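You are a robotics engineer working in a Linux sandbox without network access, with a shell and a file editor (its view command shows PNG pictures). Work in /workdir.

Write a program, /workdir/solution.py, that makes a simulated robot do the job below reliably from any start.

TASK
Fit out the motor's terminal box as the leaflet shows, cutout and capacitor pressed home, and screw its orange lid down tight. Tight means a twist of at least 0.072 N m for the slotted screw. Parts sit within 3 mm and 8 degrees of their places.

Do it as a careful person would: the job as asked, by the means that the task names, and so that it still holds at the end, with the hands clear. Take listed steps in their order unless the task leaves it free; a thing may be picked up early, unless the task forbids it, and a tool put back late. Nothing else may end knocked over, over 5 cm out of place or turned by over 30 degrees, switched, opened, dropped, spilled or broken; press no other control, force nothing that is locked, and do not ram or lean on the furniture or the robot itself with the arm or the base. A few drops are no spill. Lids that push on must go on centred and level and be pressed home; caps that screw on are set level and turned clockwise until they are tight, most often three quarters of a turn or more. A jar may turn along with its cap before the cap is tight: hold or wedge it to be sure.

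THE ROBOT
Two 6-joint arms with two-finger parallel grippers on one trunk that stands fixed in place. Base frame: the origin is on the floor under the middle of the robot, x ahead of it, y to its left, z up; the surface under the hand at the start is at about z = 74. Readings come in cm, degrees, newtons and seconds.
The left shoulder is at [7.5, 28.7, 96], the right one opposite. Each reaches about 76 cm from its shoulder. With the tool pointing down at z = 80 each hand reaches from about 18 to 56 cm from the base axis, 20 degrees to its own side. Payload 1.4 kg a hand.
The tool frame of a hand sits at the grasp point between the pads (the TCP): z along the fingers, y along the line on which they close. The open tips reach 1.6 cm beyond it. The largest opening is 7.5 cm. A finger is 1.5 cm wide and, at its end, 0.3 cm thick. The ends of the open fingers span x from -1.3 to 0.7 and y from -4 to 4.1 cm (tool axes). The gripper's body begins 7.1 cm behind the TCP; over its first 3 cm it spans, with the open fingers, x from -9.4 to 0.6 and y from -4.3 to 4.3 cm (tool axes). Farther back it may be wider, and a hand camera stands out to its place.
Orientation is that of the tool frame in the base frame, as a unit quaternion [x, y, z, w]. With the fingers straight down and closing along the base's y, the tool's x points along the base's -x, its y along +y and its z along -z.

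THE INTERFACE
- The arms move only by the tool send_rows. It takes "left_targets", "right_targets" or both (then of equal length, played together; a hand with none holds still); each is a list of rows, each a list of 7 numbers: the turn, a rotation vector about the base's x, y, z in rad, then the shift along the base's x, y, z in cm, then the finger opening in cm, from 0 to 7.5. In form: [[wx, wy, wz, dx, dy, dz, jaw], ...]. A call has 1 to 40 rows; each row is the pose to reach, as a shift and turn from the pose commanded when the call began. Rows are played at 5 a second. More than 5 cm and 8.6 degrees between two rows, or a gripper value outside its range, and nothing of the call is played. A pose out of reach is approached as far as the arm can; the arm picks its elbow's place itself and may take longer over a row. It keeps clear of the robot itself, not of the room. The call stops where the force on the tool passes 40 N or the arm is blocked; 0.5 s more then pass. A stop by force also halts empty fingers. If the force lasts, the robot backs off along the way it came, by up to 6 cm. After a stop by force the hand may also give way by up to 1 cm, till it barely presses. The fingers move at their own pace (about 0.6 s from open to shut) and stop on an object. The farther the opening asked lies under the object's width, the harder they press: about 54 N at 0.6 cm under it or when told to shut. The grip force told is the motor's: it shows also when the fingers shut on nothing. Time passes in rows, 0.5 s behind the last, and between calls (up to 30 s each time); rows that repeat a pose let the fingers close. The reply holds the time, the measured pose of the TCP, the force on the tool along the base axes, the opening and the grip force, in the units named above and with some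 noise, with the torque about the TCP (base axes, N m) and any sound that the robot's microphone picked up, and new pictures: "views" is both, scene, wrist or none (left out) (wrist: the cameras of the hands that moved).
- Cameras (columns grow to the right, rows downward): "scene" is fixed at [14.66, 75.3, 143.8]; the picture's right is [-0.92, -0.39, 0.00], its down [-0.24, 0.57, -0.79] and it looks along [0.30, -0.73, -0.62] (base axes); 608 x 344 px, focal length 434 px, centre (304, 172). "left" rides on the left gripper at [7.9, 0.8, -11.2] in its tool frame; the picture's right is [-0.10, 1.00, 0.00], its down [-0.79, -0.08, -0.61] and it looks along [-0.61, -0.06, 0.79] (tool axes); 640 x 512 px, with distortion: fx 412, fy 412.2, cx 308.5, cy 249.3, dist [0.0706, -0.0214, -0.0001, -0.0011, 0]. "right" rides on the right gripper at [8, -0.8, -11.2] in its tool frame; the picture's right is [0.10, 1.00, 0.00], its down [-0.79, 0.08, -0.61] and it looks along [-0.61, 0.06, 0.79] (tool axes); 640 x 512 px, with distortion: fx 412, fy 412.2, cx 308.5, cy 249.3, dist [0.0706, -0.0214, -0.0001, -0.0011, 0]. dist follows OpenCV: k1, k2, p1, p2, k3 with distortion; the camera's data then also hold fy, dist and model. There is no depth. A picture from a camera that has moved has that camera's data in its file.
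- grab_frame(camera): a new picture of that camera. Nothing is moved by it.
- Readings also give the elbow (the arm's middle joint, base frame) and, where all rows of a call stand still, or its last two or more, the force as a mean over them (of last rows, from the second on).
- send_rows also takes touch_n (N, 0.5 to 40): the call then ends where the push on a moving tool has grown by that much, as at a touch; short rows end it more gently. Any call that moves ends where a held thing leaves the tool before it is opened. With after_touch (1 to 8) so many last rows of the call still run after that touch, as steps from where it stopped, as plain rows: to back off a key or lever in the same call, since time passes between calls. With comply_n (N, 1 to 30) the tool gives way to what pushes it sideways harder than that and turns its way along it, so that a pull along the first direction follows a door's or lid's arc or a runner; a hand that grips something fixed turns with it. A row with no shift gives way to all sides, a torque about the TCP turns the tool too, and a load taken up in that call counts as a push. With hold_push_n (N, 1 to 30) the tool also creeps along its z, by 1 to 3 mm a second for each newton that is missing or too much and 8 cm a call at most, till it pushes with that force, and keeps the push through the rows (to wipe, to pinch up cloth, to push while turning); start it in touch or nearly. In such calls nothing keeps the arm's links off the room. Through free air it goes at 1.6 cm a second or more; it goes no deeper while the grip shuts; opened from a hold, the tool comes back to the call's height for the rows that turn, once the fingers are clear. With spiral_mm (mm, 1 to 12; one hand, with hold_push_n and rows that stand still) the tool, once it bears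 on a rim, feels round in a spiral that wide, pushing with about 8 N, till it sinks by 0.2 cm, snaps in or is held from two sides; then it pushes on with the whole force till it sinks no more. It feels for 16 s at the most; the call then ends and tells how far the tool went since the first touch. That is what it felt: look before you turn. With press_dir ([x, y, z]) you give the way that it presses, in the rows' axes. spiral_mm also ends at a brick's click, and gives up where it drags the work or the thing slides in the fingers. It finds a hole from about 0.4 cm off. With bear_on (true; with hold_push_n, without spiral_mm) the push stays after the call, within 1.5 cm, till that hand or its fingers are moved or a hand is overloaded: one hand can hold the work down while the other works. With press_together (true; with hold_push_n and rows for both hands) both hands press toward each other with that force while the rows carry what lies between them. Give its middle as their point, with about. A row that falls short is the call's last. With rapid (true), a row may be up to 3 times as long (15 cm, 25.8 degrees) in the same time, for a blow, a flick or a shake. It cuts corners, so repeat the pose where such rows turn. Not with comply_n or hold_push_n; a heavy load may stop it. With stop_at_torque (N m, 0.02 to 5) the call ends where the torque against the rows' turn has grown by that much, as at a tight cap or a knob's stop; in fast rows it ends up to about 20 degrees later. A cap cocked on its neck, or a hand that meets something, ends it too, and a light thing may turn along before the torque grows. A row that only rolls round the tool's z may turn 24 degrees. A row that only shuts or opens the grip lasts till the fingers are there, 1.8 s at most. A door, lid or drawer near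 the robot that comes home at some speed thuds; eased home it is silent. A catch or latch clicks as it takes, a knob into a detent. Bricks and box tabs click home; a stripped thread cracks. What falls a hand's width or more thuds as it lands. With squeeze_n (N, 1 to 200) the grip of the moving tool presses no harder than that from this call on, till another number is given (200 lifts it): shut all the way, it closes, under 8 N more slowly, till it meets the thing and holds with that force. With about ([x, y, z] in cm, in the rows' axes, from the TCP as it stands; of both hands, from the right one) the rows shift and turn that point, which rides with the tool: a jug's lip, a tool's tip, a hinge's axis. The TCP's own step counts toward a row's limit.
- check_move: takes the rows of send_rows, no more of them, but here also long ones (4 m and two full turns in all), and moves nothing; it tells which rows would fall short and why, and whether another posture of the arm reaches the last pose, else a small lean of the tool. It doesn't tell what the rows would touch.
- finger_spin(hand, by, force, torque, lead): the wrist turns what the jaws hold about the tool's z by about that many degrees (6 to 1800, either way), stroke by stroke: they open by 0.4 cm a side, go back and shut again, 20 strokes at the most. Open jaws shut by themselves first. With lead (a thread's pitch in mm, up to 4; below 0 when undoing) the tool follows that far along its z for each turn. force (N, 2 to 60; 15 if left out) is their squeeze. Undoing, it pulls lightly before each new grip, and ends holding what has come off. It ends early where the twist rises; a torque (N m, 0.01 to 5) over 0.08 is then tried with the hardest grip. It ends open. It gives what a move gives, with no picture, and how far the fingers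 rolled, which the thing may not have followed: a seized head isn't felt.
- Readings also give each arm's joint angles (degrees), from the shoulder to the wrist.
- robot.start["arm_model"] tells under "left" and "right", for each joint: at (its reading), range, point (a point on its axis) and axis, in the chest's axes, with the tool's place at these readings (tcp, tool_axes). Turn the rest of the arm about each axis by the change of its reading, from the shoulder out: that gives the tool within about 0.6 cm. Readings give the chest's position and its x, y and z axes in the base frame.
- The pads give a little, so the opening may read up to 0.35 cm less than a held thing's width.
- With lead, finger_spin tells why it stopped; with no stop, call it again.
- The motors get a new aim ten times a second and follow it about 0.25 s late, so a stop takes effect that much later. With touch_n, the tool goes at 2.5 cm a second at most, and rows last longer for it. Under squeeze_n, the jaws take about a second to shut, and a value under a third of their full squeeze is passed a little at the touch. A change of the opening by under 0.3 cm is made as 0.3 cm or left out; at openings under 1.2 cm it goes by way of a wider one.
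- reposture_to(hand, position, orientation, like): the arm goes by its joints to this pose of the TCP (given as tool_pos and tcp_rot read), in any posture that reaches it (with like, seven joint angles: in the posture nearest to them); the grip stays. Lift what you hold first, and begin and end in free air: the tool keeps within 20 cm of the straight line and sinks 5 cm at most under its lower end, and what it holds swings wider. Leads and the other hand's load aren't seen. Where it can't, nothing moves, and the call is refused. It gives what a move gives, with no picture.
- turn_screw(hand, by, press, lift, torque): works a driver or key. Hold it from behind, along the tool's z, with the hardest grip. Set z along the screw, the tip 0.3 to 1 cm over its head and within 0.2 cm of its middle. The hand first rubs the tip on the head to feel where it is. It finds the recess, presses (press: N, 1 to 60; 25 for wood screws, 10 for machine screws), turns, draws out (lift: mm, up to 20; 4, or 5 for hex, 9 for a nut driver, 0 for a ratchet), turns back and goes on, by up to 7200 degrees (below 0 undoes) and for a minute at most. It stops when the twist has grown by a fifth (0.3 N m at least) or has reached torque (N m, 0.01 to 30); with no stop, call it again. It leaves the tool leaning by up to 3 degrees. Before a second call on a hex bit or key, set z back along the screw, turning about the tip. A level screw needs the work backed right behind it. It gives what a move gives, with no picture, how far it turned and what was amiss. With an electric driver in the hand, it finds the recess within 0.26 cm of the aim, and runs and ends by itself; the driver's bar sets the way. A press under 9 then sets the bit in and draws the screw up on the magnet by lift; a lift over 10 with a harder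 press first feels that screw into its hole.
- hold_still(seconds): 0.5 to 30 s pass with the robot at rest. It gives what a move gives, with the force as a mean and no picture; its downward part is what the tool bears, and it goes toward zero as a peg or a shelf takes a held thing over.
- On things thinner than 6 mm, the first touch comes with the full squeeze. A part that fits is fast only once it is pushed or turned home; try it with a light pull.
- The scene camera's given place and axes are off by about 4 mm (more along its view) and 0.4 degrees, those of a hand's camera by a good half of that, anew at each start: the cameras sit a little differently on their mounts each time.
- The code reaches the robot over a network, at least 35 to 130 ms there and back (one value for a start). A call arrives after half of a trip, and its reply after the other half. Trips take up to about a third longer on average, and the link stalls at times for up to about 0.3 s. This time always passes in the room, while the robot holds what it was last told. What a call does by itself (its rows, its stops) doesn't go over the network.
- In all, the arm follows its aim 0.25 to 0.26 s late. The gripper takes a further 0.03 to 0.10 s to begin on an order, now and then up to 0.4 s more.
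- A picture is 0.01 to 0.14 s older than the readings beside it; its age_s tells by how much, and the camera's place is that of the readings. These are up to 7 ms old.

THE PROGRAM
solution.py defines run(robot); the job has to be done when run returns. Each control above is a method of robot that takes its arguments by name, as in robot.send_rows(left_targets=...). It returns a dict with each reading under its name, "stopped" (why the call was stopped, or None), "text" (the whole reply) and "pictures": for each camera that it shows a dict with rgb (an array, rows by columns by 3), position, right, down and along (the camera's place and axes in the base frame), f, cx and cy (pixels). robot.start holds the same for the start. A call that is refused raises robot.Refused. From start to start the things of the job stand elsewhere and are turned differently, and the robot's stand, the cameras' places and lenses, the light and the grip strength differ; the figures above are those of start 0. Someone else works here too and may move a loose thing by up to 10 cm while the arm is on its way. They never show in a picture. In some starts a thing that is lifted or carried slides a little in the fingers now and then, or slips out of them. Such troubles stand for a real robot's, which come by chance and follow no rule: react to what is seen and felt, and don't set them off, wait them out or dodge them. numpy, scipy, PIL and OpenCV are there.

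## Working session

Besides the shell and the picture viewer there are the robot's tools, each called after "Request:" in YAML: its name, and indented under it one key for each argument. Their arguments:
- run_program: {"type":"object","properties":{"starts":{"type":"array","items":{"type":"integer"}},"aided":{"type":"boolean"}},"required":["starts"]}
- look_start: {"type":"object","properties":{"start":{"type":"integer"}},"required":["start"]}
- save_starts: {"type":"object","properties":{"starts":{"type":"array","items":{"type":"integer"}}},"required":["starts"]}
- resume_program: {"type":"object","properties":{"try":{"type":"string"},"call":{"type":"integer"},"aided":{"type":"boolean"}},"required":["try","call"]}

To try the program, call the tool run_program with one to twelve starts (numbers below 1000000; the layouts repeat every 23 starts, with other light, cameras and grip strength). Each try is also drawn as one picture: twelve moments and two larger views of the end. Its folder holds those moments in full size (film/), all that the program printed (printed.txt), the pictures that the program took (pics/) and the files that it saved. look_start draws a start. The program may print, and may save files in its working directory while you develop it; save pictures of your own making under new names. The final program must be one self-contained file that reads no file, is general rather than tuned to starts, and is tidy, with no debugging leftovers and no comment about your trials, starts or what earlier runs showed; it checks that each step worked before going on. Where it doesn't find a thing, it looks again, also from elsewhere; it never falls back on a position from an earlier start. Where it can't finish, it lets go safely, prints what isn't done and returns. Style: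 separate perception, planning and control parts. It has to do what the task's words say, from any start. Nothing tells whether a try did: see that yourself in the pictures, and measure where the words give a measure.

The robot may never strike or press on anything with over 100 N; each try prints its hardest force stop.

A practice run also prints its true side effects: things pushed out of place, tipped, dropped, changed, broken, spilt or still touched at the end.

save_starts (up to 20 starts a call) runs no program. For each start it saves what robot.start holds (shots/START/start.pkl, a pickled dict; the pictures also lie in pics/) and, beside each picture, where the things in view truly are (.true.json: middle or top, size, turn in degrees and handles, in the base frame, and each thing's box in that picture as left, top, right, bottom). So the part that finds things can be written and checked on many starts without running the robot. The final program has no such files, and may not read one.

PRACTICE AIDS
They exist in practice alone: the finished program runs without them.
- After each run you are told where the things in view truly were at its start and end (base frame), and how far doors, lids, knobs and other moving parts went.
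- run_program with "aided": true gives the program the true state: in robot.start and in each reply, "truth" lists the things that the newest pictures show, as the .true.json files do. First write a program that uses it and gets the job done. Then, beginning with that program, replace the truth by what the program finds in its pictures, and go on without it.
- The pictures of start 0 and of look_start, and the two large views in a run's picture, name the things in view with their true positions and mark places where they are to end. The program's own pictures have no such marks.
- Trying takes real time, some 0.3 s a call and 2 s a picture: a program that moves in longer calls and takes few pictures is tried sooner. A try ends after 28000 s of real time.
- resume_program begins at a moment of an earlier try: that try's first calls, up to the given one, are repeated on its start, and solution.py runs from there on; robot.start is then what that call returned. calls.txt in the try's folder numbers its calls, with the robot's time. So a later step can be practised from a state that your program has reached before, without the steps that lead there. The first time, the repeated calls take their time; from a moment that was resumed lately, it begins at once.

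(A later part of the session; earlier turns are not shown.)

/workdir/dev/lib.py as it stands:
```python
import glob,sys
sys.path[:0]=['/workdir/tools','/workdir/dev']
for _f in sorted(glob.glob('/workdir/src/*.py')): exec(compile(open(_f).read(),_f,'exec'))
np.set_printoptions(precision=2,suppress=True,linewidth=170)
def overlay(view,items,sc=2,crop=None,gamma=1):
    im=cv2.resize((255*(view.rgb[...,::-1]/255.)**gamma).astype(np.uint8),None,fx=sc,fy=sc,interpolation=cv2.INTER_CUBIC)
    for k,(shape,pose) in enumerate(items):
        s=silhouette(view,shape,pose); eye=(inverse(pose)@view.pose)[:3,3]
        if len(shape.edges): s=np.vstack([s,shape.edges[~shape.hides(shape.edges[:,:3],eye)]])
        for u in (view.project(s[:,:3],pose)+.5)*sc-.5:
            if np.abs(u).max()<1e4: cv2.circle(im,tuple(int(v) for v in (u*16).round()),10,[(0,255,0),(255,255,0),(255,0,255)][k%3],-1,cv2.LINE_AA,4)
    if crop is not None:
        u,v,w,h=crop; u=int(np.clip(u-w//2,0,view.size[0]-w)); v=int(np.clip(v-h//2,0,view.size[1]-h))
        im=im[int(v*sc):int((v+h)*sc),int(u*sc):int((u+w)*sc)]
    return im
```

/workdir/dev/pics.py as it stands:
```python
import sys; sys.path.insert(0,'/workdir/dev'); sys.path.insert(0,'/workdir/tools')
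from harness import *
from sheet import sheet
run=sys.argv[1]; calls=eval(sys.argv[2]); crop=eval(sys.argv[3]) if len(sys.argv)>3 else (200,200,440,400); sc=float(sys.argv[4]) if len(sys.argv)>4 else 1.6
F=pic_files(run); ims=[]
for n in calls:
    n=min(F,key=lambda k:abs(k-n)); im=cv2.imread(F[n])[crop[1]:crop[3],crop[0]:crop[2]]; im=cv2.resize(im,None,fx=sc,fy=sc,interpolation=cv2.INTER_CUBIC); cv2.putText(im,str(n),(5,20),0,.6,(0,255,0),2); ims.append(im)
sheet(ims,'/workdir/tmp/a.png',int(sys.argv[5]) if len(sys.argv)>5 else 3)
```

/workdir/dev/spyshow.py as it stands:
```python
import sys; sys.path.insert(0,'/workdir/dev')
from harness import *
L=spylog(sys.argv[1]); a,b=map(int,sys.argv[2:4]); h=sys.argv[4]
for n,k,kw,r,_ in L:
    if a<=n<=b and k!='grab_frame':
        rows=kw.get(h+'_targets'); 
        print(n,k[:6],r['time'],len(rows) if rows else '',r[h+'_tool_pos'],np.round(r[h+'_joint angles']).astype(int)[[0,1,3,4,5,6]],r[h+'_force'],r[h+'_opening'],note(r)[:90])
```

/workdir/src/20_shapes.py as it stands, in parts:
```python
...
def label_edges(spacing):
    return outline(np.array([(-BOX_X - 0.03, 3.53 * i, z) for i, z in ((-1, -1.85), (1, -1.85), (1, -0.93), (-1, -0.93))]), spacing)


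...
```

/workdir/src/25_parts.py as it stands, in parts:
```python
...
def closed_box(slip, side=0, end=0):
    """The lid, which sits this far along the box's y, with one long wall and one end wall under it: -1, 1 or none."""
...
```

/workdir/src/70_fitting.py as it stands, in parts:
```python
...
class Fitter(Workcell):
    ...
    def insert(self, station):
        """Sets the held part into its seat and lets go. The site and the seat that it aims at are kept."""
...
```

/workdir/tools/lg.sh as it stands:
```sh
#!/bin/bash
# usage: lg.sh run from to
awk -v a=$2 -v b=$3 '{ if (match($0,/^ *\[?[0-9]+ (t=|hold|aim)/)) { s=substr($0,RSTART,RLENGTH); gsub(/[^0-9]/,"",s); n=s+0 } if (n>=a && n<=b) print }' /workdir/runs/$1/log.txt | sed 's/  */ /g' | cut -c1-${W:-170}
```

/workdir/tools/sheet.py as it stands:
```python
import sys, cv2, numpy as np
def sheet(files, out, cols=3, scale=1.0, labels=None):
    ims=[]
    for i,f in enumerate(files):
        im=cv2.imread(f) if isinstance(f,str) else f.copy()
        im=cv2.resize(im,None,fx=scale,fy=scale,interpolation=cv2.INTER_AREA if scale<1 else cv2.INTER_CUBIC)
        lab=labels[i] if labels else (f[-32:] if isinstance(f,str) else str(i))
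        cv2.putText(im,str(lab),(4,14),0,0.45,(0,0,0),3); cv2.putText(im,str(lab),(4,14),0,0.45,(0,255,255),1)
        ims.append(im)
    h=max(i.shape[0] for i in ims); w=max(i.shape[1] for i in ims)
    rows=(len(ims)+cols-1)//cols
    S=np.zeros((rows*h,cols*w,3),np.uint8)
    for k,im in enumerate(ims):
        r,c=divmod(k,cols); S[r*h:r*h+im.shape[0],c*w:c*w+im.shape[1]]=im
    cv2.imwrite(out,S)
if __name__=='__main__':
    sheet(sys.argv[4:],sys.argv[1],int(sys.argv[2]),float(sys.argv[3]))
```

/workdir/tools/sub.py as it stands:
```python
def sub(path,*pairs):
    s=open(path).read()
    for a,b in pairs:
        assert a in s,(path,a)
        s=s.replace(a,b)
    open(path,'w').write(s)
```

Request:
run_program:
  starts: [125,126,127,128,129,130,131,132,133,135,136,137]
  aided: true

```text
start 125: the program ran to its end; ended at 787 s after 416 calls; force stops 0; side effects: tb screw is still touched; picture: runs/075_start125/film.png
truly, at the start (base frame, cm): terminal block middle [34.1, -2.1, 74.7], turned -159.0 degrees; cable grommet middle [40.0, 9.3, 74.9], turned 54.0 degrees; hooded box lid middle [58.9, -30.8, 75.7], turned 9.0 degrees; thermal cutout middle [46.6, 20.7, 74.9], turned 147.0 degrees; run capacitor middle [34.6, 5.8, 75.5], turned -91.0 degrees; slotted screw middle [45.9, -37.1, 74.3], turned -163.0 degrees; slotted screw middle [39.6, -9.6, 74.3], turned -177.0 degrees; slotted screw middle [49.5, -36.3, 74.3], turned 143.0 degrees; slotted screw middle [33.8, -11.7, 74.3], turned -97.0 degrees; open pump motor middle [50.5, -0.9, 81.3], turned -90.0 degrees; blue wound pole middle [40.1, -45.0, 76.8], turned 0.0 degrees; blue wound pole middle [47.1, -45.0, 76.8], turned 0.0 degrees; cross screwdriver middle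 [57.7, -45.5, 84.8], turned -107.0 degrees; yellow wound pole middle [40.1, -52.0, 76.8], turned 0.0 degrees; flat screwdriver middle [60.0, 23.2, 85.3], turned -86.0 degrees; yellow wound pole middle [47.1, -52.0, 76.8], turned 0.0 degrees
truly, at the end (base frame, cm): cable grommet middle [50.5, -6.3, 87.6], turned 90.0 degrees; hooded box lid middle [50.5, 0.0, 89.9], turned 90.0 degrees; slotted screw middle [45.9, 5.3, 91.3], turned -160.0 degrees; open pump motor middle [50.5, -0.9, 81.3], turned -90.0 degrees; flat screwdriver middle [60.0, 23.2, 85.3], turned -86.0 degrees; leaflet middle [83.0, -5.1, 87.3], turned -99.0 degrees
Traceback (most recent call last):
  File "/workdir/src/70_fitting.py", line 46, in sight
    return self.fit_to(self.hand.look(), held)
           ~~~~~~~~~~~^^^^^^^^^^^^^^^^^^^^^^^^
  File "/workdir/src/70_fitting.py", line 53, in fit_to
    self.shape = closed_box(self.cell.lid_slip, *walls_in_view(view, known))
                 ~~~~~~~~~~^^^^^^^^^^^^^^^^^^^^^^^^^^^^^^^^^^^^^^^^^^^^^^^^^
  File "/workdir/src/25_parts.py", line 81, in closed_box
    edges += [label_edges(0.2) - np.r_[slip * Y, 0, 0, 0]] * (side < 0)
             ~~~~~~~~~~~~~~~~~~~~~~~~~~~~~~~~~~~~~~~~~~~~~~^~~~~~~~~~~~
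TypeError: can't multiply sequence by non-int of type 'numpy.bool'

0:136 1:210 2:279 3:351 4:426 5:499 6:629 7:748 cpu 152
0 []

start 126: the program ran to its end; ended at 1743 s after 784 calls; force stops 1, the hardest at 40 N; side effects: tb lid is still touched; picture: runs/075_start126/film.png
truly, at the start (base frame, cm): terminal block middle [29.9, -23.6, 74.7], turned -5.0 degrees; cable grommet middle [17.5, -27.0, 74.9], turned -173.0 degrees; hooded box lid middle [32.4, -48.5, 75.7], turned 57.0 degrees; thermal cutout middle [53.6, 0.1, 74.9], turned -57.0 degrees; run capacitor middle [54.2, -8.4, 75.5], turned 170.0 degrees; slotted screw middle [34.7, -10.8, 74.3], turned 75.0 degrees; open pump motor middle [42.1, -29.3, 81.3], turned -135.0 degrees; blue wound pole middle [3.6, -53.1, 76.8], turned -45.0 degrees; blue wound pole middle [8.6, -58.1, 76.8], turned -45.0 degrees; flat screwdriver middle [65.9, -18.9, 85.3], turned -131.0 degrees; leaflet middle [57.2, -54.4, 87.3], turned -127.0 degrees
truly, at the end (base frame, cm): cable grommet middle [38.5, -33.2, 87.6], turned -134.0 degrees; hooded box lid middle [42.9, -28.8, 89.9], turned 46.0 degrees; slotted screw middle [14.1, -40.1, 74.3], turned -46.0 degrees; slotted screw middle [35.9, -29.7, 88.9], turned -66.0 degrees; slotted screw middle [42.1, -35.7, 89.0], turned -118.0 degrees; open pump motor middle [42.2, -29.4, 81.3], turned -134.0 degrees; leaflet middle [57.2, -54.4, 87.3], turned -127.0 degrees; flat screwdriver middle [65.9, -18.9, 85.3], turned -131.0 degrees; blue wound pole middle [8.6, -58.1, 76.8], turned -45.0 degrees; blue wound pole middle [3.6, -53.1, 76.8], turned -45.0 degrees
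Traceback (most recent call last):
  File "/workdir/src/70_fitting.py", line 46, in sight
    return self.fit_to(self.hand.look(), held)
           ~~~~~~~~~~~^^^^^^^^^^^^^^^^^^^^^^^^
  File "/workdir/src/70_fitting.py", line 53, in fit_to
    self.shape = closed_box(self.cell.lid_slip, *walls_in_view(view, known))
                 ~~~~~~~~~~^^^^^^^^^^^^^^^^^^^^^^^^^^^^^^^^^^^^^^^^^^^^^^^^^
  File "/workdir/src/25_parts.py", line 81, in closed_box
    edges += [label_edges(0.2) - np.r_[slip * Y, 0, 0, 0]] * (side < 0)
             ~~~~~~~~~~~~~~~~~~~~~~~~~~~~~~~~~~~~~~~~~~~~~~^~~~~~~~~~~~
TypeError: can't multiply sequence by non-int of type 'numpy.bool'

0:126 1:217 2:339 3:417 4:514 5:573 6:695 7:782 8:980 FAIL set screw 4: a pose was out of the right arm's reach cpu 514
16 ['542:the fingers did not close on the screw as th', "543:a pose was out of the right arm's reach", '563:the fingers did not close on the screw as th', '599:stopped in row 4 (right hand): the force on ', "627:a pose was out of the right arm's reach", "628:a pose was out of the right arm's reach", "642:a pose was out of the right arm's reach", "643:a pose was out of the right arm's reach"]

start 127: the program ran to its end; ended at 576 s after 260 calls; force stops 0; side effects: none; picture: runs/075_start127/film.png
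truly, at the start (base frame, cm): terminal block middle [59.5, 14.8, 74.7], turned -143.0 degrees; cable grommet middle [33.3, 20.7, 74.9], turned 25.0 degrees; hooded box lid middle [52.6, -21.6, 75.7], turned 103.0 degrees; thermal cutout middle [47.6, 15.4, 74.9], turned 137.0 degrees; run capacitor middle [32.5, 6.4, 75.5], turned -149.0 degrees; slotted screw middle [32.5, -5.1, 74.4], turned 170.0 degrees; slotted screw middle [36.2, -1.4, 74.3], turned 134.0 degrees; slotted screw middle [38.5, -6.0, 74.3], turned 150.0 degrees; blue wound pole middle [40.1, -45.0, 76.8], turned 0.0 degrees; yellow wound pole middle [40.1, -52.0, 76.8], turned 0.0 degrees; red wound pole middle [40.1, -59.0, 76.8], turned 0.0 degrees; open pump motor middle [50.5, -0.9, 81.3], turned -90.0 degrees; blue wound pole middle [47.1, -45.0, 76.8], turned 0.0 degrees; yellow wound pole middle [47.1, -52.0, 76.8], turned 0.0 degrees; red wound pole middle [47.1, -59.0, 76.8], turned 0.0 degrees; cross screwdriver middle [57.7, -45.5, 84.8], turned -107.0 degrees
truly, at the end (base frame, cm): terminal block middle [40.0, 15.7, 74.7], turned 122.0 degrees; cable grommet middle [33.3, 20.7, 74.9], turned 25.0 degrees; hooded box lid middle [52.6, -21.6, 75.7], turned 103.0 degrees; thermal cutout middle [47.6, 15.4, 74.9], turned 137.0 degrees; run capacitor middle [36.7, 16.0, 75.5], turned -52.0 degrees; slotted screw middle [32.5, -5.1, 74.4], turned 170.0 degrees; slotted screw middle [36.2, -1.4, 74.3], turned 134.0 degrees; slotted screw middle [66.0, -27.7, 74.3], turned 36.0 degrees; slotted screw middle [38.5, -6.0, 74.3], turned 150.0 degrees; blue wound pole middle [40.1, -45.0, 76.8], turned 0.0 degrees; yellow wound pole middle [40.1, -52.0, 76.8], turned 0.0 degrees;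 red wound pole middle [40.1, -59.0, 76.8], turned 0.0 degrees; blue wound pole middle [47.1, -45.0, 76.8], turned 0.0 degrees; yellow wound pole middle [47.1, -52.0, 76.8], turned 0.0 degrees; red wound pole middle [47.1, -59.0, 76.8], turned 0.0 degrees; cross screwdriver middle [57.7, -45.5, 84.8], turned -107.0 degrees
0:142 FAIL fit the terminal block: no terminal block was found cpu 85
2 ['94:the terminal block is no longer where it was', '256:no terminal block was found']

start 128: the program ran to its end; ended at 1352 s after 679 calls; force stops 0; side effects: none; picture: runs/075_start128/film.png
truly, at the start (base frame, cm): terminal block middle [60.3, 14.0, 74.7], turned -160.0 degrees; cable grommet middle [30.5, 30.4, 74.9], turned 29.0 degrees; hooded box lid middle [54.1, -28.2, 75.7], turned 4.0 degrees; thermal cutout middle [40.6, 1.2, 74.9], turned -88.0 degrees; run capacitor middle [50.4, 22.9, 75.5], turned -164.0 degrees; slotted screw middle [61.9, -18.5, 74.4], turned -46.0 degrees; slotted screw middle [36.7, -17.9, 74.3], turned 152.0 degrees; slotted screw middle [35.7, 4.5, 74.4], turned -69.0 degrees; slotted screw middle [35.4, -2.0, 74.3], turned -178.0 degrees; open pump motor middle [50.5, -0.9, 81.3], turned -90.0 degrees; flat screwdriver middle [60.0, 23.2, 85.3], turned -86.0 degrees; blue wound pole middle [40.1, -45.0, 76.8], turned 0.0 degrees; blue wound pole middle [47.1, -45.0, 76.8], turned 0.0 degrees; cross screwdriver middle [57.7, -45.5, 84.8], turned -107.0 degrees
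truly, at the end (base frame, cm): cable grommet middle [50.5, -6.2, 87.6], turned 90.0 degrees; hooded box lid middle [50.5, 0.0, 89.9], turned 90.0 degrees; slotted screw middle [54.8, -5.5, 89.0], turned -81.0 degrees; slotted screw middle [46.2, -5.5, 88.8], turned -7.0 degrees; slotted screw middle [54.8, 5.5, 89.0], turned 96.0 degrees; slotted screw middle [46.2, 5.5, 89.0], turned -134.0 degrees; open pump motor middle [50.5, -0.9, 81.3], turned -90.0 degrees; leaflet middle [77.4, -6.1, 87.3], turned -93.0 degrees; flat screwdriver middle [60.0, 23.2, 85.3], turned -86.0 degrees; cross screwdriver middle [57.7, -45.5, 84.8], turned -107.0 degrees; blue wound pole middle [47.1, -45.0, 76.8], turned 0.0 degrees; blue wound pole middle [40.1, -45.0, 76.8], turned 0.0 degrees; yellow wound pole middle [47.1, -52.0, 76.8], turned 0.0 degrees; yellow wound pole middle [40.1, -52.0, 76.8], turned 0.0 degrees
Traceback (most recent call last):
  File "/workdir/src/80_steps.py", line 57, in sightings_of
    yield site.fit_to(views[-1]), site
          ~~~~~~~~~~~^^^^^^^^^^^
  File "/workdir/src/70_fitting.py", line 53, in fit_to
    self.shape = closed_box(self.cell.lid_slip, *walls_in_view(view, known))
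                 ~~~~~~~~~~^^^^^^^^^^^^^^^^^^^^^^^^^^^^^^^^^^^^^^^^^^^^^^^^^
  File "/workdir/src/25_parts.py", line 81, in closed_box
    edges += [label_edges(0.2) - np.r_[slip * Y, 0, 0, 0]] * (side < 0)
             ~~~~~~~~~~~~~~~~~~~~~~~~~~~~~~~~~~~~~~~~~~~~~~^~~~~~~~~~~~
TypeError: can't multiply sequence by non-int of type 'numpy.bool'

0:131 1:258 2:405 3:562 4:615 5:694 6:821 7:958 8:1096 9:1233 cpu 249
3 ['210:stopped in row 1 (left hand): the held thing', '630:the screw has slid too far in the fingers', '632:stopped in row 4 (left hand): the held thing']

start 129: the program ran to its end; ended at 1344 s after 672 calls; force stops 0; side effects: none; picture: runs/075_start129/film.png
truly, at the start (base frame, cm): terminal block middle [39.1, -17.1, 74.7], turned -164.0 degrees; cable grommet middle [49.1, -1.3, 74.9], turned 93.0 degrees; hooded box lid middle [32.3, -64.1, 75.7], turned 88.0 degrees; thermal cutout middle [32.2, -11.6, 74.9], turned -178.0 degrees; run capacitor middle [58.9, -9.7, 75.5], turned -83.0 degrees; slotted screw middle [44.0, -11.1, 74.4], turned 70.0 degrees; slotted screw middle [47.1, -42.2, 74.4], turned 73.0 degrees; slotted screw middle [33.1, -24.1, 74.4], turned -21.0 degrees; slotted screw middle [30.4, -21.4, 74.3], turned 102.0 degrees; open pump motor middle [42.1, -29.3, 81.3], turned -135.0 degrees; cross screwdriver middle [15.7, -65.9, 84.8], turned -152.0 degrees; yellow wound pole middle [-1.3, -58.1, 76.8], turned -45.0 degrees
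truly, at the end (base frame, cm): terminal block middle [42.2, -24.9, 87.1], turned 45.0 degrees; hooded box lid middle [42.9, -28.6, 89.9], turned -135.0 degrees; slotted screw middle [49.7, -27.8, 88.9], turned 154.0 degrees; slotted screw middle [43.6, -21.7, 89.0], turned 88.0 degrees; slotted screw middle [42.0, -35.6, 89.0], turned -94.0 degrees; open pump motor middle [42.2, -29.3, 81.3], turned -135.0 degrees; flat screwdriver middle [65.9, -18.9, 85.3], turned -131.0 degrees; leaflet middle [65.8, -49.8, 87.3], turned -117.0 degrees
Traceback (most recent call last):
  File "/workdir/src/70_fitting.py", line 46, in sight
    return self.fit_to(self.hand.look(), held)
           ~~~~~~~~~~~^^^^^^^^^^^^^^^^^^^^^^^^
  File "/workdir/src/70_fitting.py", line 53, in fit_to
    self.shape = closed_box(self.cell.lid_slip, *walls_in_view(view, known))
                 ~~~~~~~~~~^^^^^^^^^^^^^^^^^^^^^^^^^^^^^^^^^^^^^^^^^^^^^^^^^
  File "/workdir/src/25_parts.py", line 81, in closed_box
    edges += [label_edges(0.2) - np.r_[slip * Y, 0, 0, 0]] * (side < 0)
             ~~~~~~~~~~~~~~~~~~~~~~~~~~~~~~~~~~~~~~~~~~~~~~^~~~~~~~~~~~
TypeError: can't multiply sequence by non-int of type 'numpy.bool'

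0:139 1:300 2:352 3:481 4:537 5:620 6:698 7:861 8:989 9:1109 10:1232 11:1334 cpu 235
1 ['411:the fingers did not close on the screw as th']

start 130: the program ran to its end; ended at 1273 s after 647 calls; force stops 0; side effects: none; picture: runs/075_start130/film.png
truly, at the start (base frame, cm): terminal block middle [38.5, 4.1, 74.7], turned -163.0 degrees; cable grommet middle [36.3, -21.7, 74.9], turned -35.0 degrees; hooded box lid middle [48.7, -30.4, 75.7], turned 70.0 degrees; thermal cutout middle [45.4, 31.3, 74.9], turned 167.0 degrees; run capacitor middle [48.4, 23.8, 75.5], turned 89.0 degrees; slotted screw middle [38.6, 17.3, 74.4], turned 5.0 degrees; slotted screw middle [39.5, -3.4, 74.3], turned 166.0 degrees; slotted screw middle [37.8, -8.3, 74.3], turned 160.0 degrees; slotted screw middle [29.9, -2.8, 74.3], turned 136.0 degrees; open pump motor middle [50.5, -0.9, 81.3], turned -90.0 degrees; flat screwdriver middle [60.0, 23.2, 85.3], turned -86.0 degrees
truly, at the end (base frame, cm): cable grommet middle [50.4, -6.2, 87.6], turned -90.0 degrees; hooded box lid middle [50.4, 0.0, 89.9], turned -90.0 degrees; slotted screw middle [54.8, 5.5, 89.0], turned -120.0 degrees; slotted screw middle [54.7, -5.5, 89.0], turned -103.0 degrees; slotted screw middle [46.2, 5.5, 89.0], turned 106.0 degrees; slotted screw middle [46.2, -5.5, 88.8], turned -93.0 degrees; open pump motor middle [50.5, -0.9, 81.3], turned -90.0 degrees; leaflet middle [74.4, -10.3, 87.3], turned -100.0 degrees; flat screwdriver middle [60.0, 23.2, 85.3], turned -86.0 degrees; cross screwdriver middle [57.7, -45.5, 84.8], turned -107.0 degrees; blue wound pole middle [47.1, -45.0, 76.8], turned 0.0 degrees; blue wound pole middle [40.1, -45.0, 76.8],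 turned 0.0 degrees; yellow wound pole middle [47.1, -52.0, 76.8], turned 0.0 degrees
Traceback (most recent call last):
  File "/workdir/src/80_steps.py", line 57, in sightings_of
    yield site.fit_to(views[-1]), site
          ~~~~~~~~~~~^^^^^^^^^^^
  File "/workdir/src/70_fitting.py", line 53, in fit_to
    self.shape = closed_box(self.cell.lid_slip, *walls_in_view(view, known))
                 ~~~~~~~~~~^^^^^^^^^^^^^^^^^^^^^^^^^^^^^^^^^^^^^^^^^^^^^^^^^
  File "/workdir/src/25_parts.py", line 81, in closed_box
    edges += [label_edges(0.2) - np.r_[slip * Y, 0, 0, 0]] * (side < 0)
             ~~~~~~~~~~~~~~~~~~~~~~~~~~~~~~~~~~~~~~~~~~~~~~^~~~~~~~~~~~
TypeError: can't multiply sequence by non-int of type 'numpy.bool'

0:131 1:210 2:283 3:402 4:511 5:585 6:710 7:879 8:1011 9:1152 cpu 225
1 ['333:the screw is no longer where it was']

start 131: the program ran to its end; ended at 1305 s after 646 calls; force stops 0; side effects: none; picture: runs/075_start131/film.png
truly, at the start (base frame, cm): terminal block middle [20.3, -25.3, 74.7], turned 113.0 degrees; cable grommet middle [39.2, -14.9, 74.9], turned 176.0 degrees; hooded box lid middle [32.2, -55.4, 75.7], turned 156.0 degrees; thermal cutout middle [45.6, 3.0, 74.9], turned -172.0 degrees; run capacitor middle [47.1, -8.2, 75.5], turned 140.0 degrees; slotted screw middle [45.9, -40.5, 74.3], turned 84.0 degrees; slotted screw middle [26.9, -46.3, 74.3], turned 164.0 degrees; slotted screw middle [27.2, -18.2, 74.3], turned -10.0 degrees; open pump motor middle [42.1, -29.3, 81.3], turned -135.0 degrees; cross screwdriver middle [15.7, -65.9, 84.8], turned -152.0 degrees; blue wound pole middle [3.6, -53.1, 76.8], turned -45.0 degrees; blue wound pole middle [8.6, -58.1, 76.8], turned -45.0 degrees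; flat screwdriver middle [65.9, -18.9, 85.3], turned -131.0 degrees
truly, at the end (base frame, cm): terminal block middle [42.2, -24.9, 87.1], turned 44.0 degrees; hooded box lid middle [42.7, -28.6, 89.9], turned -135.0 degrees; slotted screw middle [43.6, -21.7, 89.0], turned 128.0 degrees; open pump motor middle [42.1, -29.3, 81.3], turned -135.0 degrees; flat screwdriver middle [65.9, -18.9, 85.3], turned -131.0 degrees; leaflet middle [68.1, -48.3, 87.3], turned -134.0 degrees
Traceback (most recent call last):
  File "/workdir/src/70_fitting.py", line 46, in sight
    return self.fit_to(self.hand.look(), held)
           ~~~~~~~~~~~^^^^^^^^^^^^^^^^^^^^^^^^
  File "/workdir/src/70_fitting.py", line 53, in fit_to
    self.shape = closed_box(self.cell.lid_slip, *walls_in_view(view, known))
                 ~~~~~~~~~~^^^^^^^^^^^^^^^^^^^^^^^^^^^^^^^^^^^^^^^^^^^^^^^^^
  File "/workdir/src/25_parts.py", line 81, in closed_box
    edges += [label_edges(0.2) - np.r_[slip * Y, 0, 0, 0]] * (side < 0)
             ~~~~~~~~~~~~~~~~~~~~~~~~~~~~~~~~~~~~~~~~~~~~~~^~~~~~~~~~~~
TypeError: can't multiply sequence by non-int of type 'numpy.bool'

0:160 1:268 2:346 3:405 4:448 5:584 6:709 7:837 8:966 9:1062 10:1187 11:1295 cpu 201
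0 []

start 132: the program ran to its end; ended at 1294 s after 673 calls; force stops 0; side effects: none; picture: runs/075_start132/film.png
truly, at the start (base frame, cm): terminal block middle [31.7, 24.0, 74.7], turned -136.0 degrees; cable grommet middle [50.4, 28.9, 74.9], turned 2.0 degrees; hooded box lid middle [66.9, -28.8, 75.7], turned 102.0 degrees; thermal cutout middle [59.2, 31.0, 74.9], turned -147.0 degrees; run capacitor middle [43.8, 25.1, 75.5], turned -155.0 degrees; slotted screw middle [30.3, -16.9, 74.4], turned -95.0 degrees; slotted screw middle [41.0, 11.1, 74.4], turned 87.0 degrees; slotted screw middle [37.0, -22.4, 74.3], turned 58.0 degrees; slotted screw middle [40.0, -33.2, 74.4], turned 178.0 degrees; open pump motor middle [50.5, -0.9, 81.3], turned -90.0 degrees; flat screwdriver middle [60.0, 23.2, 85.3], turned -86.0 degrees; blue wound pole middle [40.1, -45.0, 76.8], turned 0.0 degrees; blue wound pole middle [47.1, -45.0, 76.8], turned 0.0 degrees; cross screwdriver middle [57.7, -45.5, 84.8], turned -107.0 degrees
truly, at the end (base frame, cm): cable grommet middle [50.5, -6.2, 87.6], turned 90.0 degrees; hooded box lid middle [50.5, -0.1, 89.9], turned 90.0 degrees; slotted screw middle [46.2, 5.5, 89.0], turned 174.0 degrees; open pump motor middle [50.5, -0.9, 81.3], turned -90.0 degrees; flat screwdriver middle [60.0, 23.2, 85.3], turned -86.0 degrees; blue wound pole middle [40.1, -45.0, 76.8], turned 0.0 degrees; leaflet middle [80.5, 3.7, 87.3], turned -72.0 degrees; yellow wound pole middle [40.1, -52.0, 76.8], turned 0.0 degrees; red wound pole middle [40.1, -59.0, 76.8], turned 0.0 degrees; blue wound pole middle [47.1, -45.0, 76.8], turned 0.0 degrees; yellow wound pole middle [47.1, -52.0, 76.8], turned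 0.0 degrees; red wound pole middle [47.1, -59.0, 76.8], turned 0.0 degrees; cross screwdriver middle [57.7, -45.5, 84.8], turned -107.0 degrees
Traceback (most recent call last):
  File "/workdir/src/70_fitting.py", line 46, in sight
    return self.fit_to(self.hand.look(), held)
           ~~~~~~~~~~~^^^^^^^^^^^^^^^^^^^^^^^^
  File "/workdir/src/70_fitting.py", line 53, in fit_to
    self.shape = closed_box(self.cell.lid_slip, *walls_in_view(view, known))
                 ~~~~~~~~~~^^^^^^^^^^^^^^^^^^^^^^^^^^^^^^^^^^^^^^^^^^^^^^^^^
  File "/workdir/src/25_parts.py", line 81, in closed_box
    edges += [label_edges(0.2) - np.r_[slip * Y, 0, 0, 0]] * (side < 0)
             ~~~~~~~~~~~~~~~~~~~~~~~~~~~~~~~~~~~~~~~~~~~~~~^~~~~~~~~~~~
TypeError: can't multiply sequence by non-int of type 'numpy.bool'

0:139 1:212 2:294 3:419 4:534 5:638 6:706 7:834 8:947 9:1086 10:1207 11:1282 cpu 213
2 ['305:the lid is not in the fingers as it should b', '552:the fingers did not close on the screw as th']

start 133: the program ran to its end; ended at 1096 s after 577 calls; force stops 0; side effects: none; picture: runs/075_start133/film.png
truly, at the start (base frame, cm): terminal block middle [57.9, 21.3, 74.7], turned -31.0 degrees; cable grommet middle [35.1, 32.0, 74.9], turned -118.0 degrees; hooded box lid middle [50.8, -0.2, 75.7], turned 178.0 degrees; thermal cutout middle [33.2, 42.8, 74.9], turned 54.0 degrees; run capacitor middle [40.8, 55.2, 75.5], turned -69.0 degrees; slotted screw middle [26.8, 9.2, 74.3], turned -85.0 degrees; slotted screw middle [32.6, 3.8, 74.4], turned 27.0 degrees; slotted screw middle [23.3, 4.0, 74.3], turned 101.0 degrees; yellow wound pole middle [42.1, -27.0, 76.8], turned 0.0 degrees; red wound pole middle [42.1, -34.0, 76.8], turned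 0.0 degrees; yellow wound pole middle [35.1, -27.0, 76.8], turned 0.0 degrees; red wound pole middle [35.1, -34.0, 76.8], turned 0.0 degrees; blue wound pole middle [42.1, -20.0, 76.8], turned 0.0 degrees; blue wound pole middle [35.1, -20.0, 76.8], turned 0.0 degrees; cross screwdriver middle [52.7, -20.5, 84.8], turned -107.0 degrees; insulating disc middle [52.5, -30.0, 74.9], turned -90.0 degrees
truly, at the end (base frame, cm): cable grommet middle [45.5, 18.7, 87.6], turned -90.0 degrees; hooded box lid middle [45.5, 25.0, 89.9], turned 90.0 degrees; slotted screw middle [41.2, 30.5, 89.0], turned 84.0 degrees; slotted screw middle [41.2, 19.5, 89.0], turned -159.0 degrees; slotted screw middle [49.8, 19.5, 89.0], turned -115.0 degrees; open pump motor middle [45.5, 24.1, 81.3], turned -90.0 degrees; flat screwdriver middle [55.0, 48.2, 85.3], turned -86.0 degrees; leaflet middle [73.9, 17.0, 87.3], turned -82.0 degrees; red wound pole middle [35.1, -34.0, 76.8], turned 0.0 degrees; slot wedge middle [34.5, -65.0, 77.1], turned 0.0 degrees; yellow wound pole middle [35.1, -27.0, 76.8], turned 0.0 degrees; red wound pole middle [42.1, -34.0, 76.8], turned 0.0 degrees; slot wedge middle [39.5, -65.0, 77.1], turned 0.0 degrees; cross screwdriver middle [52.7, -20.5, 84.8], turned -107.0 degrees; blue wound pole middle [42.1, -20.0, 76.8], turned 0.0 degrees; blue wound pole middle [35.1, -20.0, 76.8], turned 0.0 degrees
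Traceback (most recent call last):
  File "/workdir/src/70_fitting.py", line 46, in sight
    return self.fit_to(self.hand.look(), held)
           ~~~~~~~~~~~^^^^^^^^^^^^^^^^^^^^^^^^
  File "/workdir/src/70_fitting.py", line 53, in fit_to
    self.shape = closed_box(self.cell.lid_slip, *walls_in_view(view, known))
                 ~~~~~~~~~~^^^^^^^^^^^^^^^^^^^^^^^^^^^^^^^^^^^^^^^^^^^^^^^^^
  File "/workdir/src/25_parts.py", line 81, in closed_box
    edges += [label_edges(0.2) - np.r_[slip * Y, 0, 0, 0]] * (side < 0)
             ~~~~~~~~~~~~~~~~~~~~~~~~~~~~~~~~~~~~~~~~~~~~~~^~~~~~~~~~~~
TypeError: can't multiply sequence by non-int of type 'numpy.bool'

0:144 1:280 2:352 3:416 4:498 5:566 6:684 7:803 8:940 9:1082 cpu 225
2 ['75:the terminal block is no longer where it was', '535:the fingers did not close on the screw as th']

start 135: the program ran to its end; ended at 890 s after 459 calls; force stops 0; side effects: none; picture: runs/075_start135/film.png
truly, at the start (base frame, cm): terminal block middle [39.7, 13.0, 74.7], turned -81.0 degrees; cable grommet middle [59.8, -4.4, 74.9], turned 73.0 degrees; hooded box lid middle [57.8, -26.1, 75.7], turned -112.0 degrees; thermal cutout middle [40.0, 21.8, 74.9], turned 87.0 degrees; run capacitor middle [36.2, 32.7, 75.5], turned 91.0 degrees; slotted screw middle [38.6, -5.2, 74.3], turned -112.0 degrees; slotted screw middle [35.5, 16.4, 74.3], turned 128.0 degrees; slotted screw middle [52.9, -15.9, 74.4], turned -14.0 degrees; slotted screw middle [33.1, -4.2, 74.4], turned 161.0 degrees; blue wound pole middle [40.1, -40.0, 76.8], turned 0.0 degrees; blue wound pole middle [47.1, -40.0, 76.8], turned 0.0 degrees; cross screwdriver middle [57.7, -40.5, 84.8], turned -107.0 degrees; yellow wound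 pole middle [40.1, -47.0, 76.8], turned 0.0 degrees; yellow wound pole middle [47.1, -47.0, 76.8], turned 0.0 degrees; red wound pole middle [47.1, -54.0, 76.8], turned 0.0 degrees; insulating disc middle [57.5, -50.0, 74.9], turned -90.0 degrees
truly, at the end (base frame, cm): terminal block middle [47.5, 7.2, 87.1], turned -90.0 degrees; cable grommet middle [50.5, -1.2, 87.6], turned -90.0 degrees; hooded box lid middle [52.1, 5.6, 90.3], turned -84.0 degrees; thermal cutout middle [47.5, 2.3, 87.5], turned 90.0 degrees; slotted screw middle [35.5, 16.4, 74.3], turned 128.0 degrees; slotted screw middle [54.7, -16.3, 74.3], turned -80.0 degrees; slotted screw middle [36.2, 26.5, 74.3], turned 131.0 degrees; open pump motor middle [50.5, 4.1, 81.3], turned -90.0 degrees; flat screwdriver middle [60.0, 28.2, 85.3], turned -86.0 degrees; yellow wound pole middle [40.1, -47.0, 76.8], turned 0.0 degrees; blue wound pole middle [40.1, -40.0, 76.8], turned 0.0 degrees; red wound pole middle [40.1, -54.0, 76.8], turned 0.0 degrees; leaflet middle [82.4, -4.7, 87.3], turned -95.0 degrees; yellow wound pole middle [47.1, -47.0, 76.8], turned 0.0 degrees; blue wound pole middle [47.1, -40.0, 76.8], turned 0.0 degrees; cross screwdriver middle [57.7, -40.5, 84.8], turned -107.0 degrees
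Traceback (most recent call last):
  File "/workdir/src/80_steps.py", line 57, in sightings_of
    yield site.fit_to(views[-1]), site
          ~~~~~~~~~~~^^^^^^^^^^^
  File "/workdir/src/70_fitting.py", line 53, in fit_to
    self.shape = closed_box(self.cell.lid_slip, *walls_in_view(view, known))
                 ~~~~~~~~~~^^^^^^^^^^^^^^^^^^^^^^^^^^^^^^^^^^^^^^^^^^^^^^^^^
  File "/workdir/src/25_parts.py", line 81, in closed_box
    edges += [label_edges(0.2) - np.r_[slip * Y, 0, 0, 0]] * (side < 0)
             ~~~~~~~~~~~~~~~~~~~~~~~~~~~~~~~~~~~~~~~~~~~~~~^~~~~~~~~~~~
TypeError: can't multiply sequence by non-int of type 'numpy.bool'

0:152 1:263 2:322 3:386 4:511 5:632 cpu 187
2 ['381:the fingers did not close on the screw as th', '406:the fingers did not close on the screw as th']

start 136: the program ran to its end; ended at 786 s after 414 calls; force stops 0; side effects: tb screw is still touched; picture: runs/075_start136/film.png
truly, at the start (base frame, cm): terminal block middle [35.3, -4.7, 74.7], turned 57.0 degrees; cable grommet middle [60.9, -0.5, 74.9], turned -66.0 degrees; hooded box lid middle [53.5, -24.4, 75.7], turned 87.0 degrees; thermal cutout middle [44.0, 25.9, 74.9], turned -80.0 degrees; run capacitor middle [36.7, 2.8, 75.5], turned -24.0 degrees; slotted screw middle [50.6, 20.2, 74.3], turned 167.0 degrees; slotted screw middle [48.7, -13.8, 74.4], turned 91.0 degrees; slotted screw middle [35.9, -10.8, 74.3], turned 177.0 degrees; slotted screw middle [52.6, -9.1, 74.4], turned 43.0 degrees; blue wound pole middle [40.1, -40.0, 76.8], turned 0.0 degrees; flat screwdriver middle [60.0, 28.2, 85.3], turned -86.0 degrees; blue wound pole middle [47.1, -40.0, 76.8], turned 0.0 degrees; cross screwdriver middle [57.7, -40.5,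 84.8], turned -107.0 degrees; yellow wound pole middle [40.1, -47.0, 76.8], turned 0.0 degrees; open pump motor middle [50.5, 4.1, 81.3], turned -90.0 degrees; yellow wound pole middle [47.1, -47.0, 76.8], turned 0.0 degrees
truly, at the end (base frame, cm): hooded box lid middle [50.5, 5.0, 89.9], turned -90.0 degrees; slotted screw middle [50.6, 20.2, 74.3], turned 167.0 degrees; slotted screw middle [46.1, 11.0, 91.7], turned -177.0 degrees; slotted screw middle [46.2, -0.5, 89.0], turned -96.0 degrees; open pump motor middle [50.5, 4.1, 81.3], turned -90.0 degrees; flat screwdriver middle [60.0, 28.2, 85.3], turned -86.0 degrees; leaflet middle [80.0, 2.8, 87.3], turned -106.0 degrees
Traceback (most recent call last):
  File "/workdir/src/70_fitting.py", line 46, in sight
    return self.fit_to(self.hand.look(), held)
           ~~~~~~~~~~~^^^^^^^^^^^^^^^^^^^^^^^^
  File "/workdir/src/70_fitting.py", line 53, in fit_to
    self.shape = closed_box(self.cell.lid_slip, *walls_in_view(view, known))
                 ~~~~~~~~~~^^^^^^^^^^^^^^^^^^^^^^^^^^^^^^^^^^^^^^^^^^^^^^^^^
  File "/workdir/src/25_parts.py", line 81, in closed_box
    edges += [label_edges(0.2) - np.r_[slip * Y, 0, 0, 0]] * (side < 0)
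             ~~~~~~~~~~~~~~~~~~~~~~~~~~~~~~~~~~~~~~~~~~~~~~^~~~~~~~~~~~
TypeError: can't multiply sequence by non-int of type 'numpy.bool'

0:132 1:198 2:280 3:335 4:471 5:586 6:744 cpu 163
0 []

start 137: the program ran to its end; ended at 674 s after 396 calls; force stops 0; side effects: tb screw is still touched; picture: runs/075_start137/film.png
truly, at the start (base frame, cm): terminal block middle [43.9, -11.1, 74.7], turned -20.0 degrees; cable grommet middle [53.3, -11.6, 74.9], turned 101.0 degrees; hooded box lid middle [28.4, -50.5, 75.7], turned 144.0 degrees; thermal cutout middle [36.7, -26.1, 74.9], turned -82.0 degrees; run capacitor middle [59.0, -4.7, 75.5], turned -169.0 degrees; slotted screw middle [38.2, -58.8, 74.4], turned 141.0 degrees; slotted screw middle [24.7, -27.0, 74.3], turned 79.0 degrees; slotted screw middle [28.6, -38.2, 74.3], turned -151.0 degrees; slotted screw middle [46.5, -46.6, 74.4], turned 169.0 degrees; open pump motor middle [42.1, -36.3, 81.3], turned -135.0 degrees; blue wound pole middle [3.6, -60.2, 76.8], turned -45.0 degrees; blue wound pole middle [8.6, -65.1, 76.8], turned -45.0 degrees; flat screwdriver middle [65.9, -26.0, 85.3], turned -131.0 degrees
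truly, at the end (base frame, cm): terminal block middle [42.2, -32.0, 87.1], turned -135.0 degrees; hooded box lid middle [42.8, -35.8, 89.9], turned -135.0 degrees; thermal cutout middle [38.7, -35.5, 87.5], turned 45.0 degrees; slotted screw middle [35.9, -36.5, 89.0], turned -90.0 degrees; slotted screw middle [43.7, -28.9, 91.2], turned 81.0 degrees; open pump motor middle [42.1, -36.4, 81.3], turned -135.0 degrees; flat screwdriver middle [65.9, -26.0, 85.3], turned -131.0 degrees; leaflet middle [68.2, -45.1, 87.3], turned -136.0 degrees
Traceback (most recent call last):
  File "/workdir/src/70_fitting.py", line 46, in sight
    return self.fit_to(self.hand.look(), held)
           ~~~~~~~~~~~^^^^^^^^^^^^^^^^^^^^^^^^
  File "/workdir/src/70_fitting.py", line 53, in fit_to
    self.shape = closed_box(self.cell.lid_slip, *walls_in_view(view, known))
                 ~~~~~~~~~~^^^^^^^^^^^^^^^^^^^^^^^^^^^^^^^^^^^^^^^^^^^^^^^^^
  File "/workdir/src/25_parts.py", line 81, in closed_box
    edges += [label_edges(0.2) - np.r_[slip * Y, 0, 0, 0]] * (side < 0)
             ~~~~~~~~~~~~~~~~~~~~~~~~~~~~~~~~~~~~~~~~~~~~~~^~~~~~~~~~~~
TypeError: can't multiply sequence by non-int of type 'numpy.bool'

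0:144 1:223 2:314 3:392 4:459 5:510 6:624 cpu 115
0 []
```

```bash
cd /workdir && python - <<'EOF'
import sys; sys.path.insert(0,'tools')
from sub import sub
sub('src/25_parts.py',("edges += [label_edges(0.2) - np.r_[slip * Y, 0, 0, 0]] * (side < 0)","edges += [label_edges(0.2) - np.r_[slip * Y, 0, 0, 0]] if side < 0 else []"))
EOF
cd dev && python -c "
from harness import *
for s in (-1,0,1):
    for e in (-1,0,1): print(len(closed_box(0.05,np.float64(s),np.float64(e)).edges),end=' ')
"; cd ..; W=170 tools/lg.sh 075_start135 300 460 | cut -c1-200
```

```text
244 210 244 124 90 124 166 132 166 [301 t=558] put down [34.59 6.5 ]
[305 t=563] PLAN lid [34.87 6.74] rest 0 score 1.00 left final lean 30 cost 6.9 true ([35.1, 6.4, 75.7], 0, 60.0)
 again [-0.28 -0.39 0.18 0.06]
picked lid left w5.72 lean 30/30 cost 6.9 [ 0.05 -0. 2.9 ] [ 0.13 -0.02 2.94] 5.63
 grip change [ 0. -0. -0.] [ 0.09 -0.02 0.04] goal
 lid off [-5.88 0.14 2.84]
 326 aim [-0.08 0.01 0.09] off [-5.88 0.14 2.84] site 0.99 part 1.00 [0.13 2.94] (-5.8, 0.0, 4.2, 1, 0.0)
 lid off [-4.16 0.02 2.82]
 329 aim [-0.08 0.01 0.09] off [-4.16 0.02 2.82] site 0.99 part 1.00 [0.13 2.94] (-4.1, 0.0, 4.2, 1, 0.0)
 lid off [-0.07 -0.03 -0.05]
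 on [-0.33 -0.11 -0.1 -0.07 -0.03 -0.05]
[341 t=632] lid_on_box [-0.1 -0.81 0.05 -0.08 -0.02 0.14] [(0.0, 0.0, 1.3, 0, 0.0)]
CHECKPOINT s5 call 341 t=632.1
[341 t=632] ===== set screw 1
[343 t=637] PLAN screw [34.02 -4.35] rest 0 score 0.86 left stop [35.65 25.34] lean 0 cost 13.4 true ([33.1, -4.2, 74.4], 79, 161.0)
 again [-0.31 0.05 -0.09 0.06]
 tips [0.17 0.22 1.08]
picked screw left w0.88 lean 0/0 cost 13.4 [ 0.06 -0. 1.28] [0.22 0.05 1.11] 0.73
 grip change [-0. 0. 0.] [ 0.16 0.05 -0.17] goal
[362 t=683] put down [35.63 25.36]
[366 t=688] PLAN screw [35.68 25.33] rest 0 score 1.00 right final lean -39 cost 9.3 true ([35.9, 25.8, 74.3], 80, 113.0)
 again [-0.75 -0.18 -0.48 0.64]
 tips [0.47 0.12 1.03]
 tips [0.14 0.02 1.3 ]
[381 t=727] TROUBLE the fingers did not close on the screw as they should
Trying again: the fingers did not close on the screw as they should.
[389 t=744] LOST screw [34.6 24.86] ([36.2, 26.5, 74.3], 80, 131.0)
[393 t=756] PLAN screw [ 52.26 -15.88] rest 0 score 0.81 right final lean -39 cost 9.3 true ([52.9, -15.9, 74.4], 79, -14.0)
 again [ 0.5 0.06 -0.07 0.31]
 tips [ 0.86 -0.2 0.69]
 tips [ 0.26 -0.06 1.19]
 tips [ 0.18 -0.04 1.26]
[406 t=786] TROUBLE the fingers did not close on the screw as they should
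Trying again: the fingers did not close on the screw as they should.
[415 t=804] LOST screw [ 51.1 -15.58] ([54.7, -16.3, 74.3], 80, -80.0)
[417 t=809] PLAN screw [38.07 -4.61] rest 0 score 0.81 left final lean -39 cost 9.3 true ([38.6, -5.2, 74.3], 80, -112.0)
 again [ 0.11 -0.28 -0.33 -0.02]
 tips [-0.25 0.26 1.62]
 tips [ 0.11 -0.01 1.32]
picked screw left w0.88 lean -39/40 cost 9.3 [ 0.04 -0. 1.38] [ 0.12 -0.01 1.37] 0.77
 grip change [ 0. -0. 0.] [ 0.07 -0.01 -0.01] goal
 435 aim [-0.08 0.01 0.09] off [-0.18 -0.04 3.16] site 0.97 part 0.98 [0.21 1.42] (-4.5, -5.5, 3.1, 5, -76.0)
 437 aim [-0.08 0.01 0.09] off [-0.11 -0.09 2.31] site 0.98 part 0.93 [0.2 1.42] (-4.4, -5.6, 2.1, 5, -75.0)
 439 aim [-0.08 0.01 0.09] off [-0.69 -0.61 1.96] site 0.97 part 0.95 [0.21 1.42] (-5.0, -6.1, 1.8, 5, -76.0)
 441 aim [-0.08 0.01 0.09] off [-0.17 -0.42 1.44] site 0.97 part 0.93 [0.21 1.42] (-4.5, -5.9, 1.3, 4, -76.0)
 443 aim [ 0.01 0. -0.01] off [-0.12 -0.11 2.06] site 0.97 part 0.90 [0.2 1.42] (-4.4, -5.6, 2.0, 5, -76.0)
 445 aim [ 0.01 0. -0.01] off [0.05 0. 0.86] site 0.94 part 1.00 [0.2 1.42] (-4.3, -5.5, 0.7, 4, -75.0)
 447 aim [ 0.01 0. -0.01] off [ 0.13 -0.03 0.73] site 0.96 part 1.00 [0.2 1.42] (-4.2, -5.5, 0.6, 4, -76.0)
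 [449 t=875.6] heard: thud
[452 t=878] seated None []
[455 t=882] seated None []
[457 t=885] seated None []
```

```bash
cd /workdir && W=170 tools/lg.sh 075_start127 60 260 | cut -c1-220
```

```text
[65 t=142] stock [('screw', [33.0, -6.0]), ('screw', [39.0, -6.0]), ('utout', [47.0, 15.0]), ('screw', [36.0, -2.0]), ('citor', [32.0, 6.0]), ('block', [59.0, 15.0]), ('l
CHECKPOINT survey call 65 t=142.2
[65 t=142] ===== fit the terminal block
[67 t=172] PLAN terminal block [59.33 14.94] rest 0 score 0.99 left stop [38.46 14.97] lean -16 cost 6.0 ASKEW tilt 7 yaw -1 o 5.4 true ([59.5, 14.8, 74.7], 0, -143.0)
 again [-0.19 -0.05 -0.03 -0.13]
picked terminal block left w3.8 lean -16/-16 cost 6.0 [-0.14 -0.35 1.22] [-0.15 -0. 1.17] 3.78
 grip change [0. 0. 0.] [0. 0. 0.] goal
[85 t=217] put down [38.69 14.93]
[89 t=223] PLAN terminal block [38.66 14.97] rest 0 score 1.00 left final lean -15 cost 7.9 true ([39.0, 15.2, 74.7], 0, 148.0)
 again None
[94 t=234] TROUBLE the terminal block is no longer where it was
Trying again: the terminal block is no longer where it was.
[101 t=245] LOST terminal block [38.66 14.97] ([40.0, 15.7, 74.7], 0, 122.0)
[103 t=249] stock []
[105 t=253] stock []
[107 t=258] stock []
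[143 t=330] stock []
[180 t=406] stock []
[220 t=493] stock []
[256 t=566] stock []
[256 t=566] TROUBLE no terminal block was found
```

```bash
cd /workdir/dev && python spyshow.py 075_start135 443 453 left; python pics.py 075_start135 "[445,447,452,455,457,459]" "(0,0,640,512)" 0.8 3; sed -n 440,460p ../runs/075_start135/calls.txt | cut -c1-200
```

```text
444 send_r 870.8 14 [45.89, 0.08, 90.62] [ 53  48  68  60 129 -95] [0.0, 0.3, 1.4] 0.77 
446 send_r 873.0 4 [45.97, 0.04, 90.46] [ 53  48  68  59 130 -95] [-0.7, -0.8, 2.2] 0.77 
448 send_r 874.7 1 [45.99, 0.07, 90.55] [ 53  48  69  59 130 -95] [0.7, -1.3, -0.6] 0.77 
449 send_r 875.6 1 [45.98, -0.04, 90.54] [ 53  48  69  58 130 -95] [0.6, -1.3, -0.2] 1.57 heard: thud
450 send_r 876.8 3 [45.88, 0.01, 92.33] [ 53  47  66  62 130 -95] [-0.4, 0.4, -0.1] 1.57 
451 send_r 877.8 2 [45.88, 0.01, 92.32] [ 53  47  66  62 130 -95] [0.0, -0.6, -0.2] 1.57 
453 send_r 880.2 1 [45.87, 0.03, 92.52] [ 53  47  66  62 130 -95] [0.0, -0.2, 0.0] 7.46 
440 863.1 s send_rows
441 863.2 s grab_frame
442 866.5 s send_rows
443 866.5 s grab_frame
444 870.8 s send_rows
445 870.9 s grab_frame
446 873.0 s send_rows
447 873.0 s grab_frame
448 874.7 s send_rows
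449 875.6 s send_rows
450 876.8 s send_rows
451 877.8 s send_rows
452 877.8 s grab_frame
453 880.2 s send_rows
454 882.0 s send_rows
455 882.0 s grab_frame
456 884.9 s send_rows
457 885.0 s grab_frame
458 890.2 s send_rows
459 890.2 s grab_frame
```

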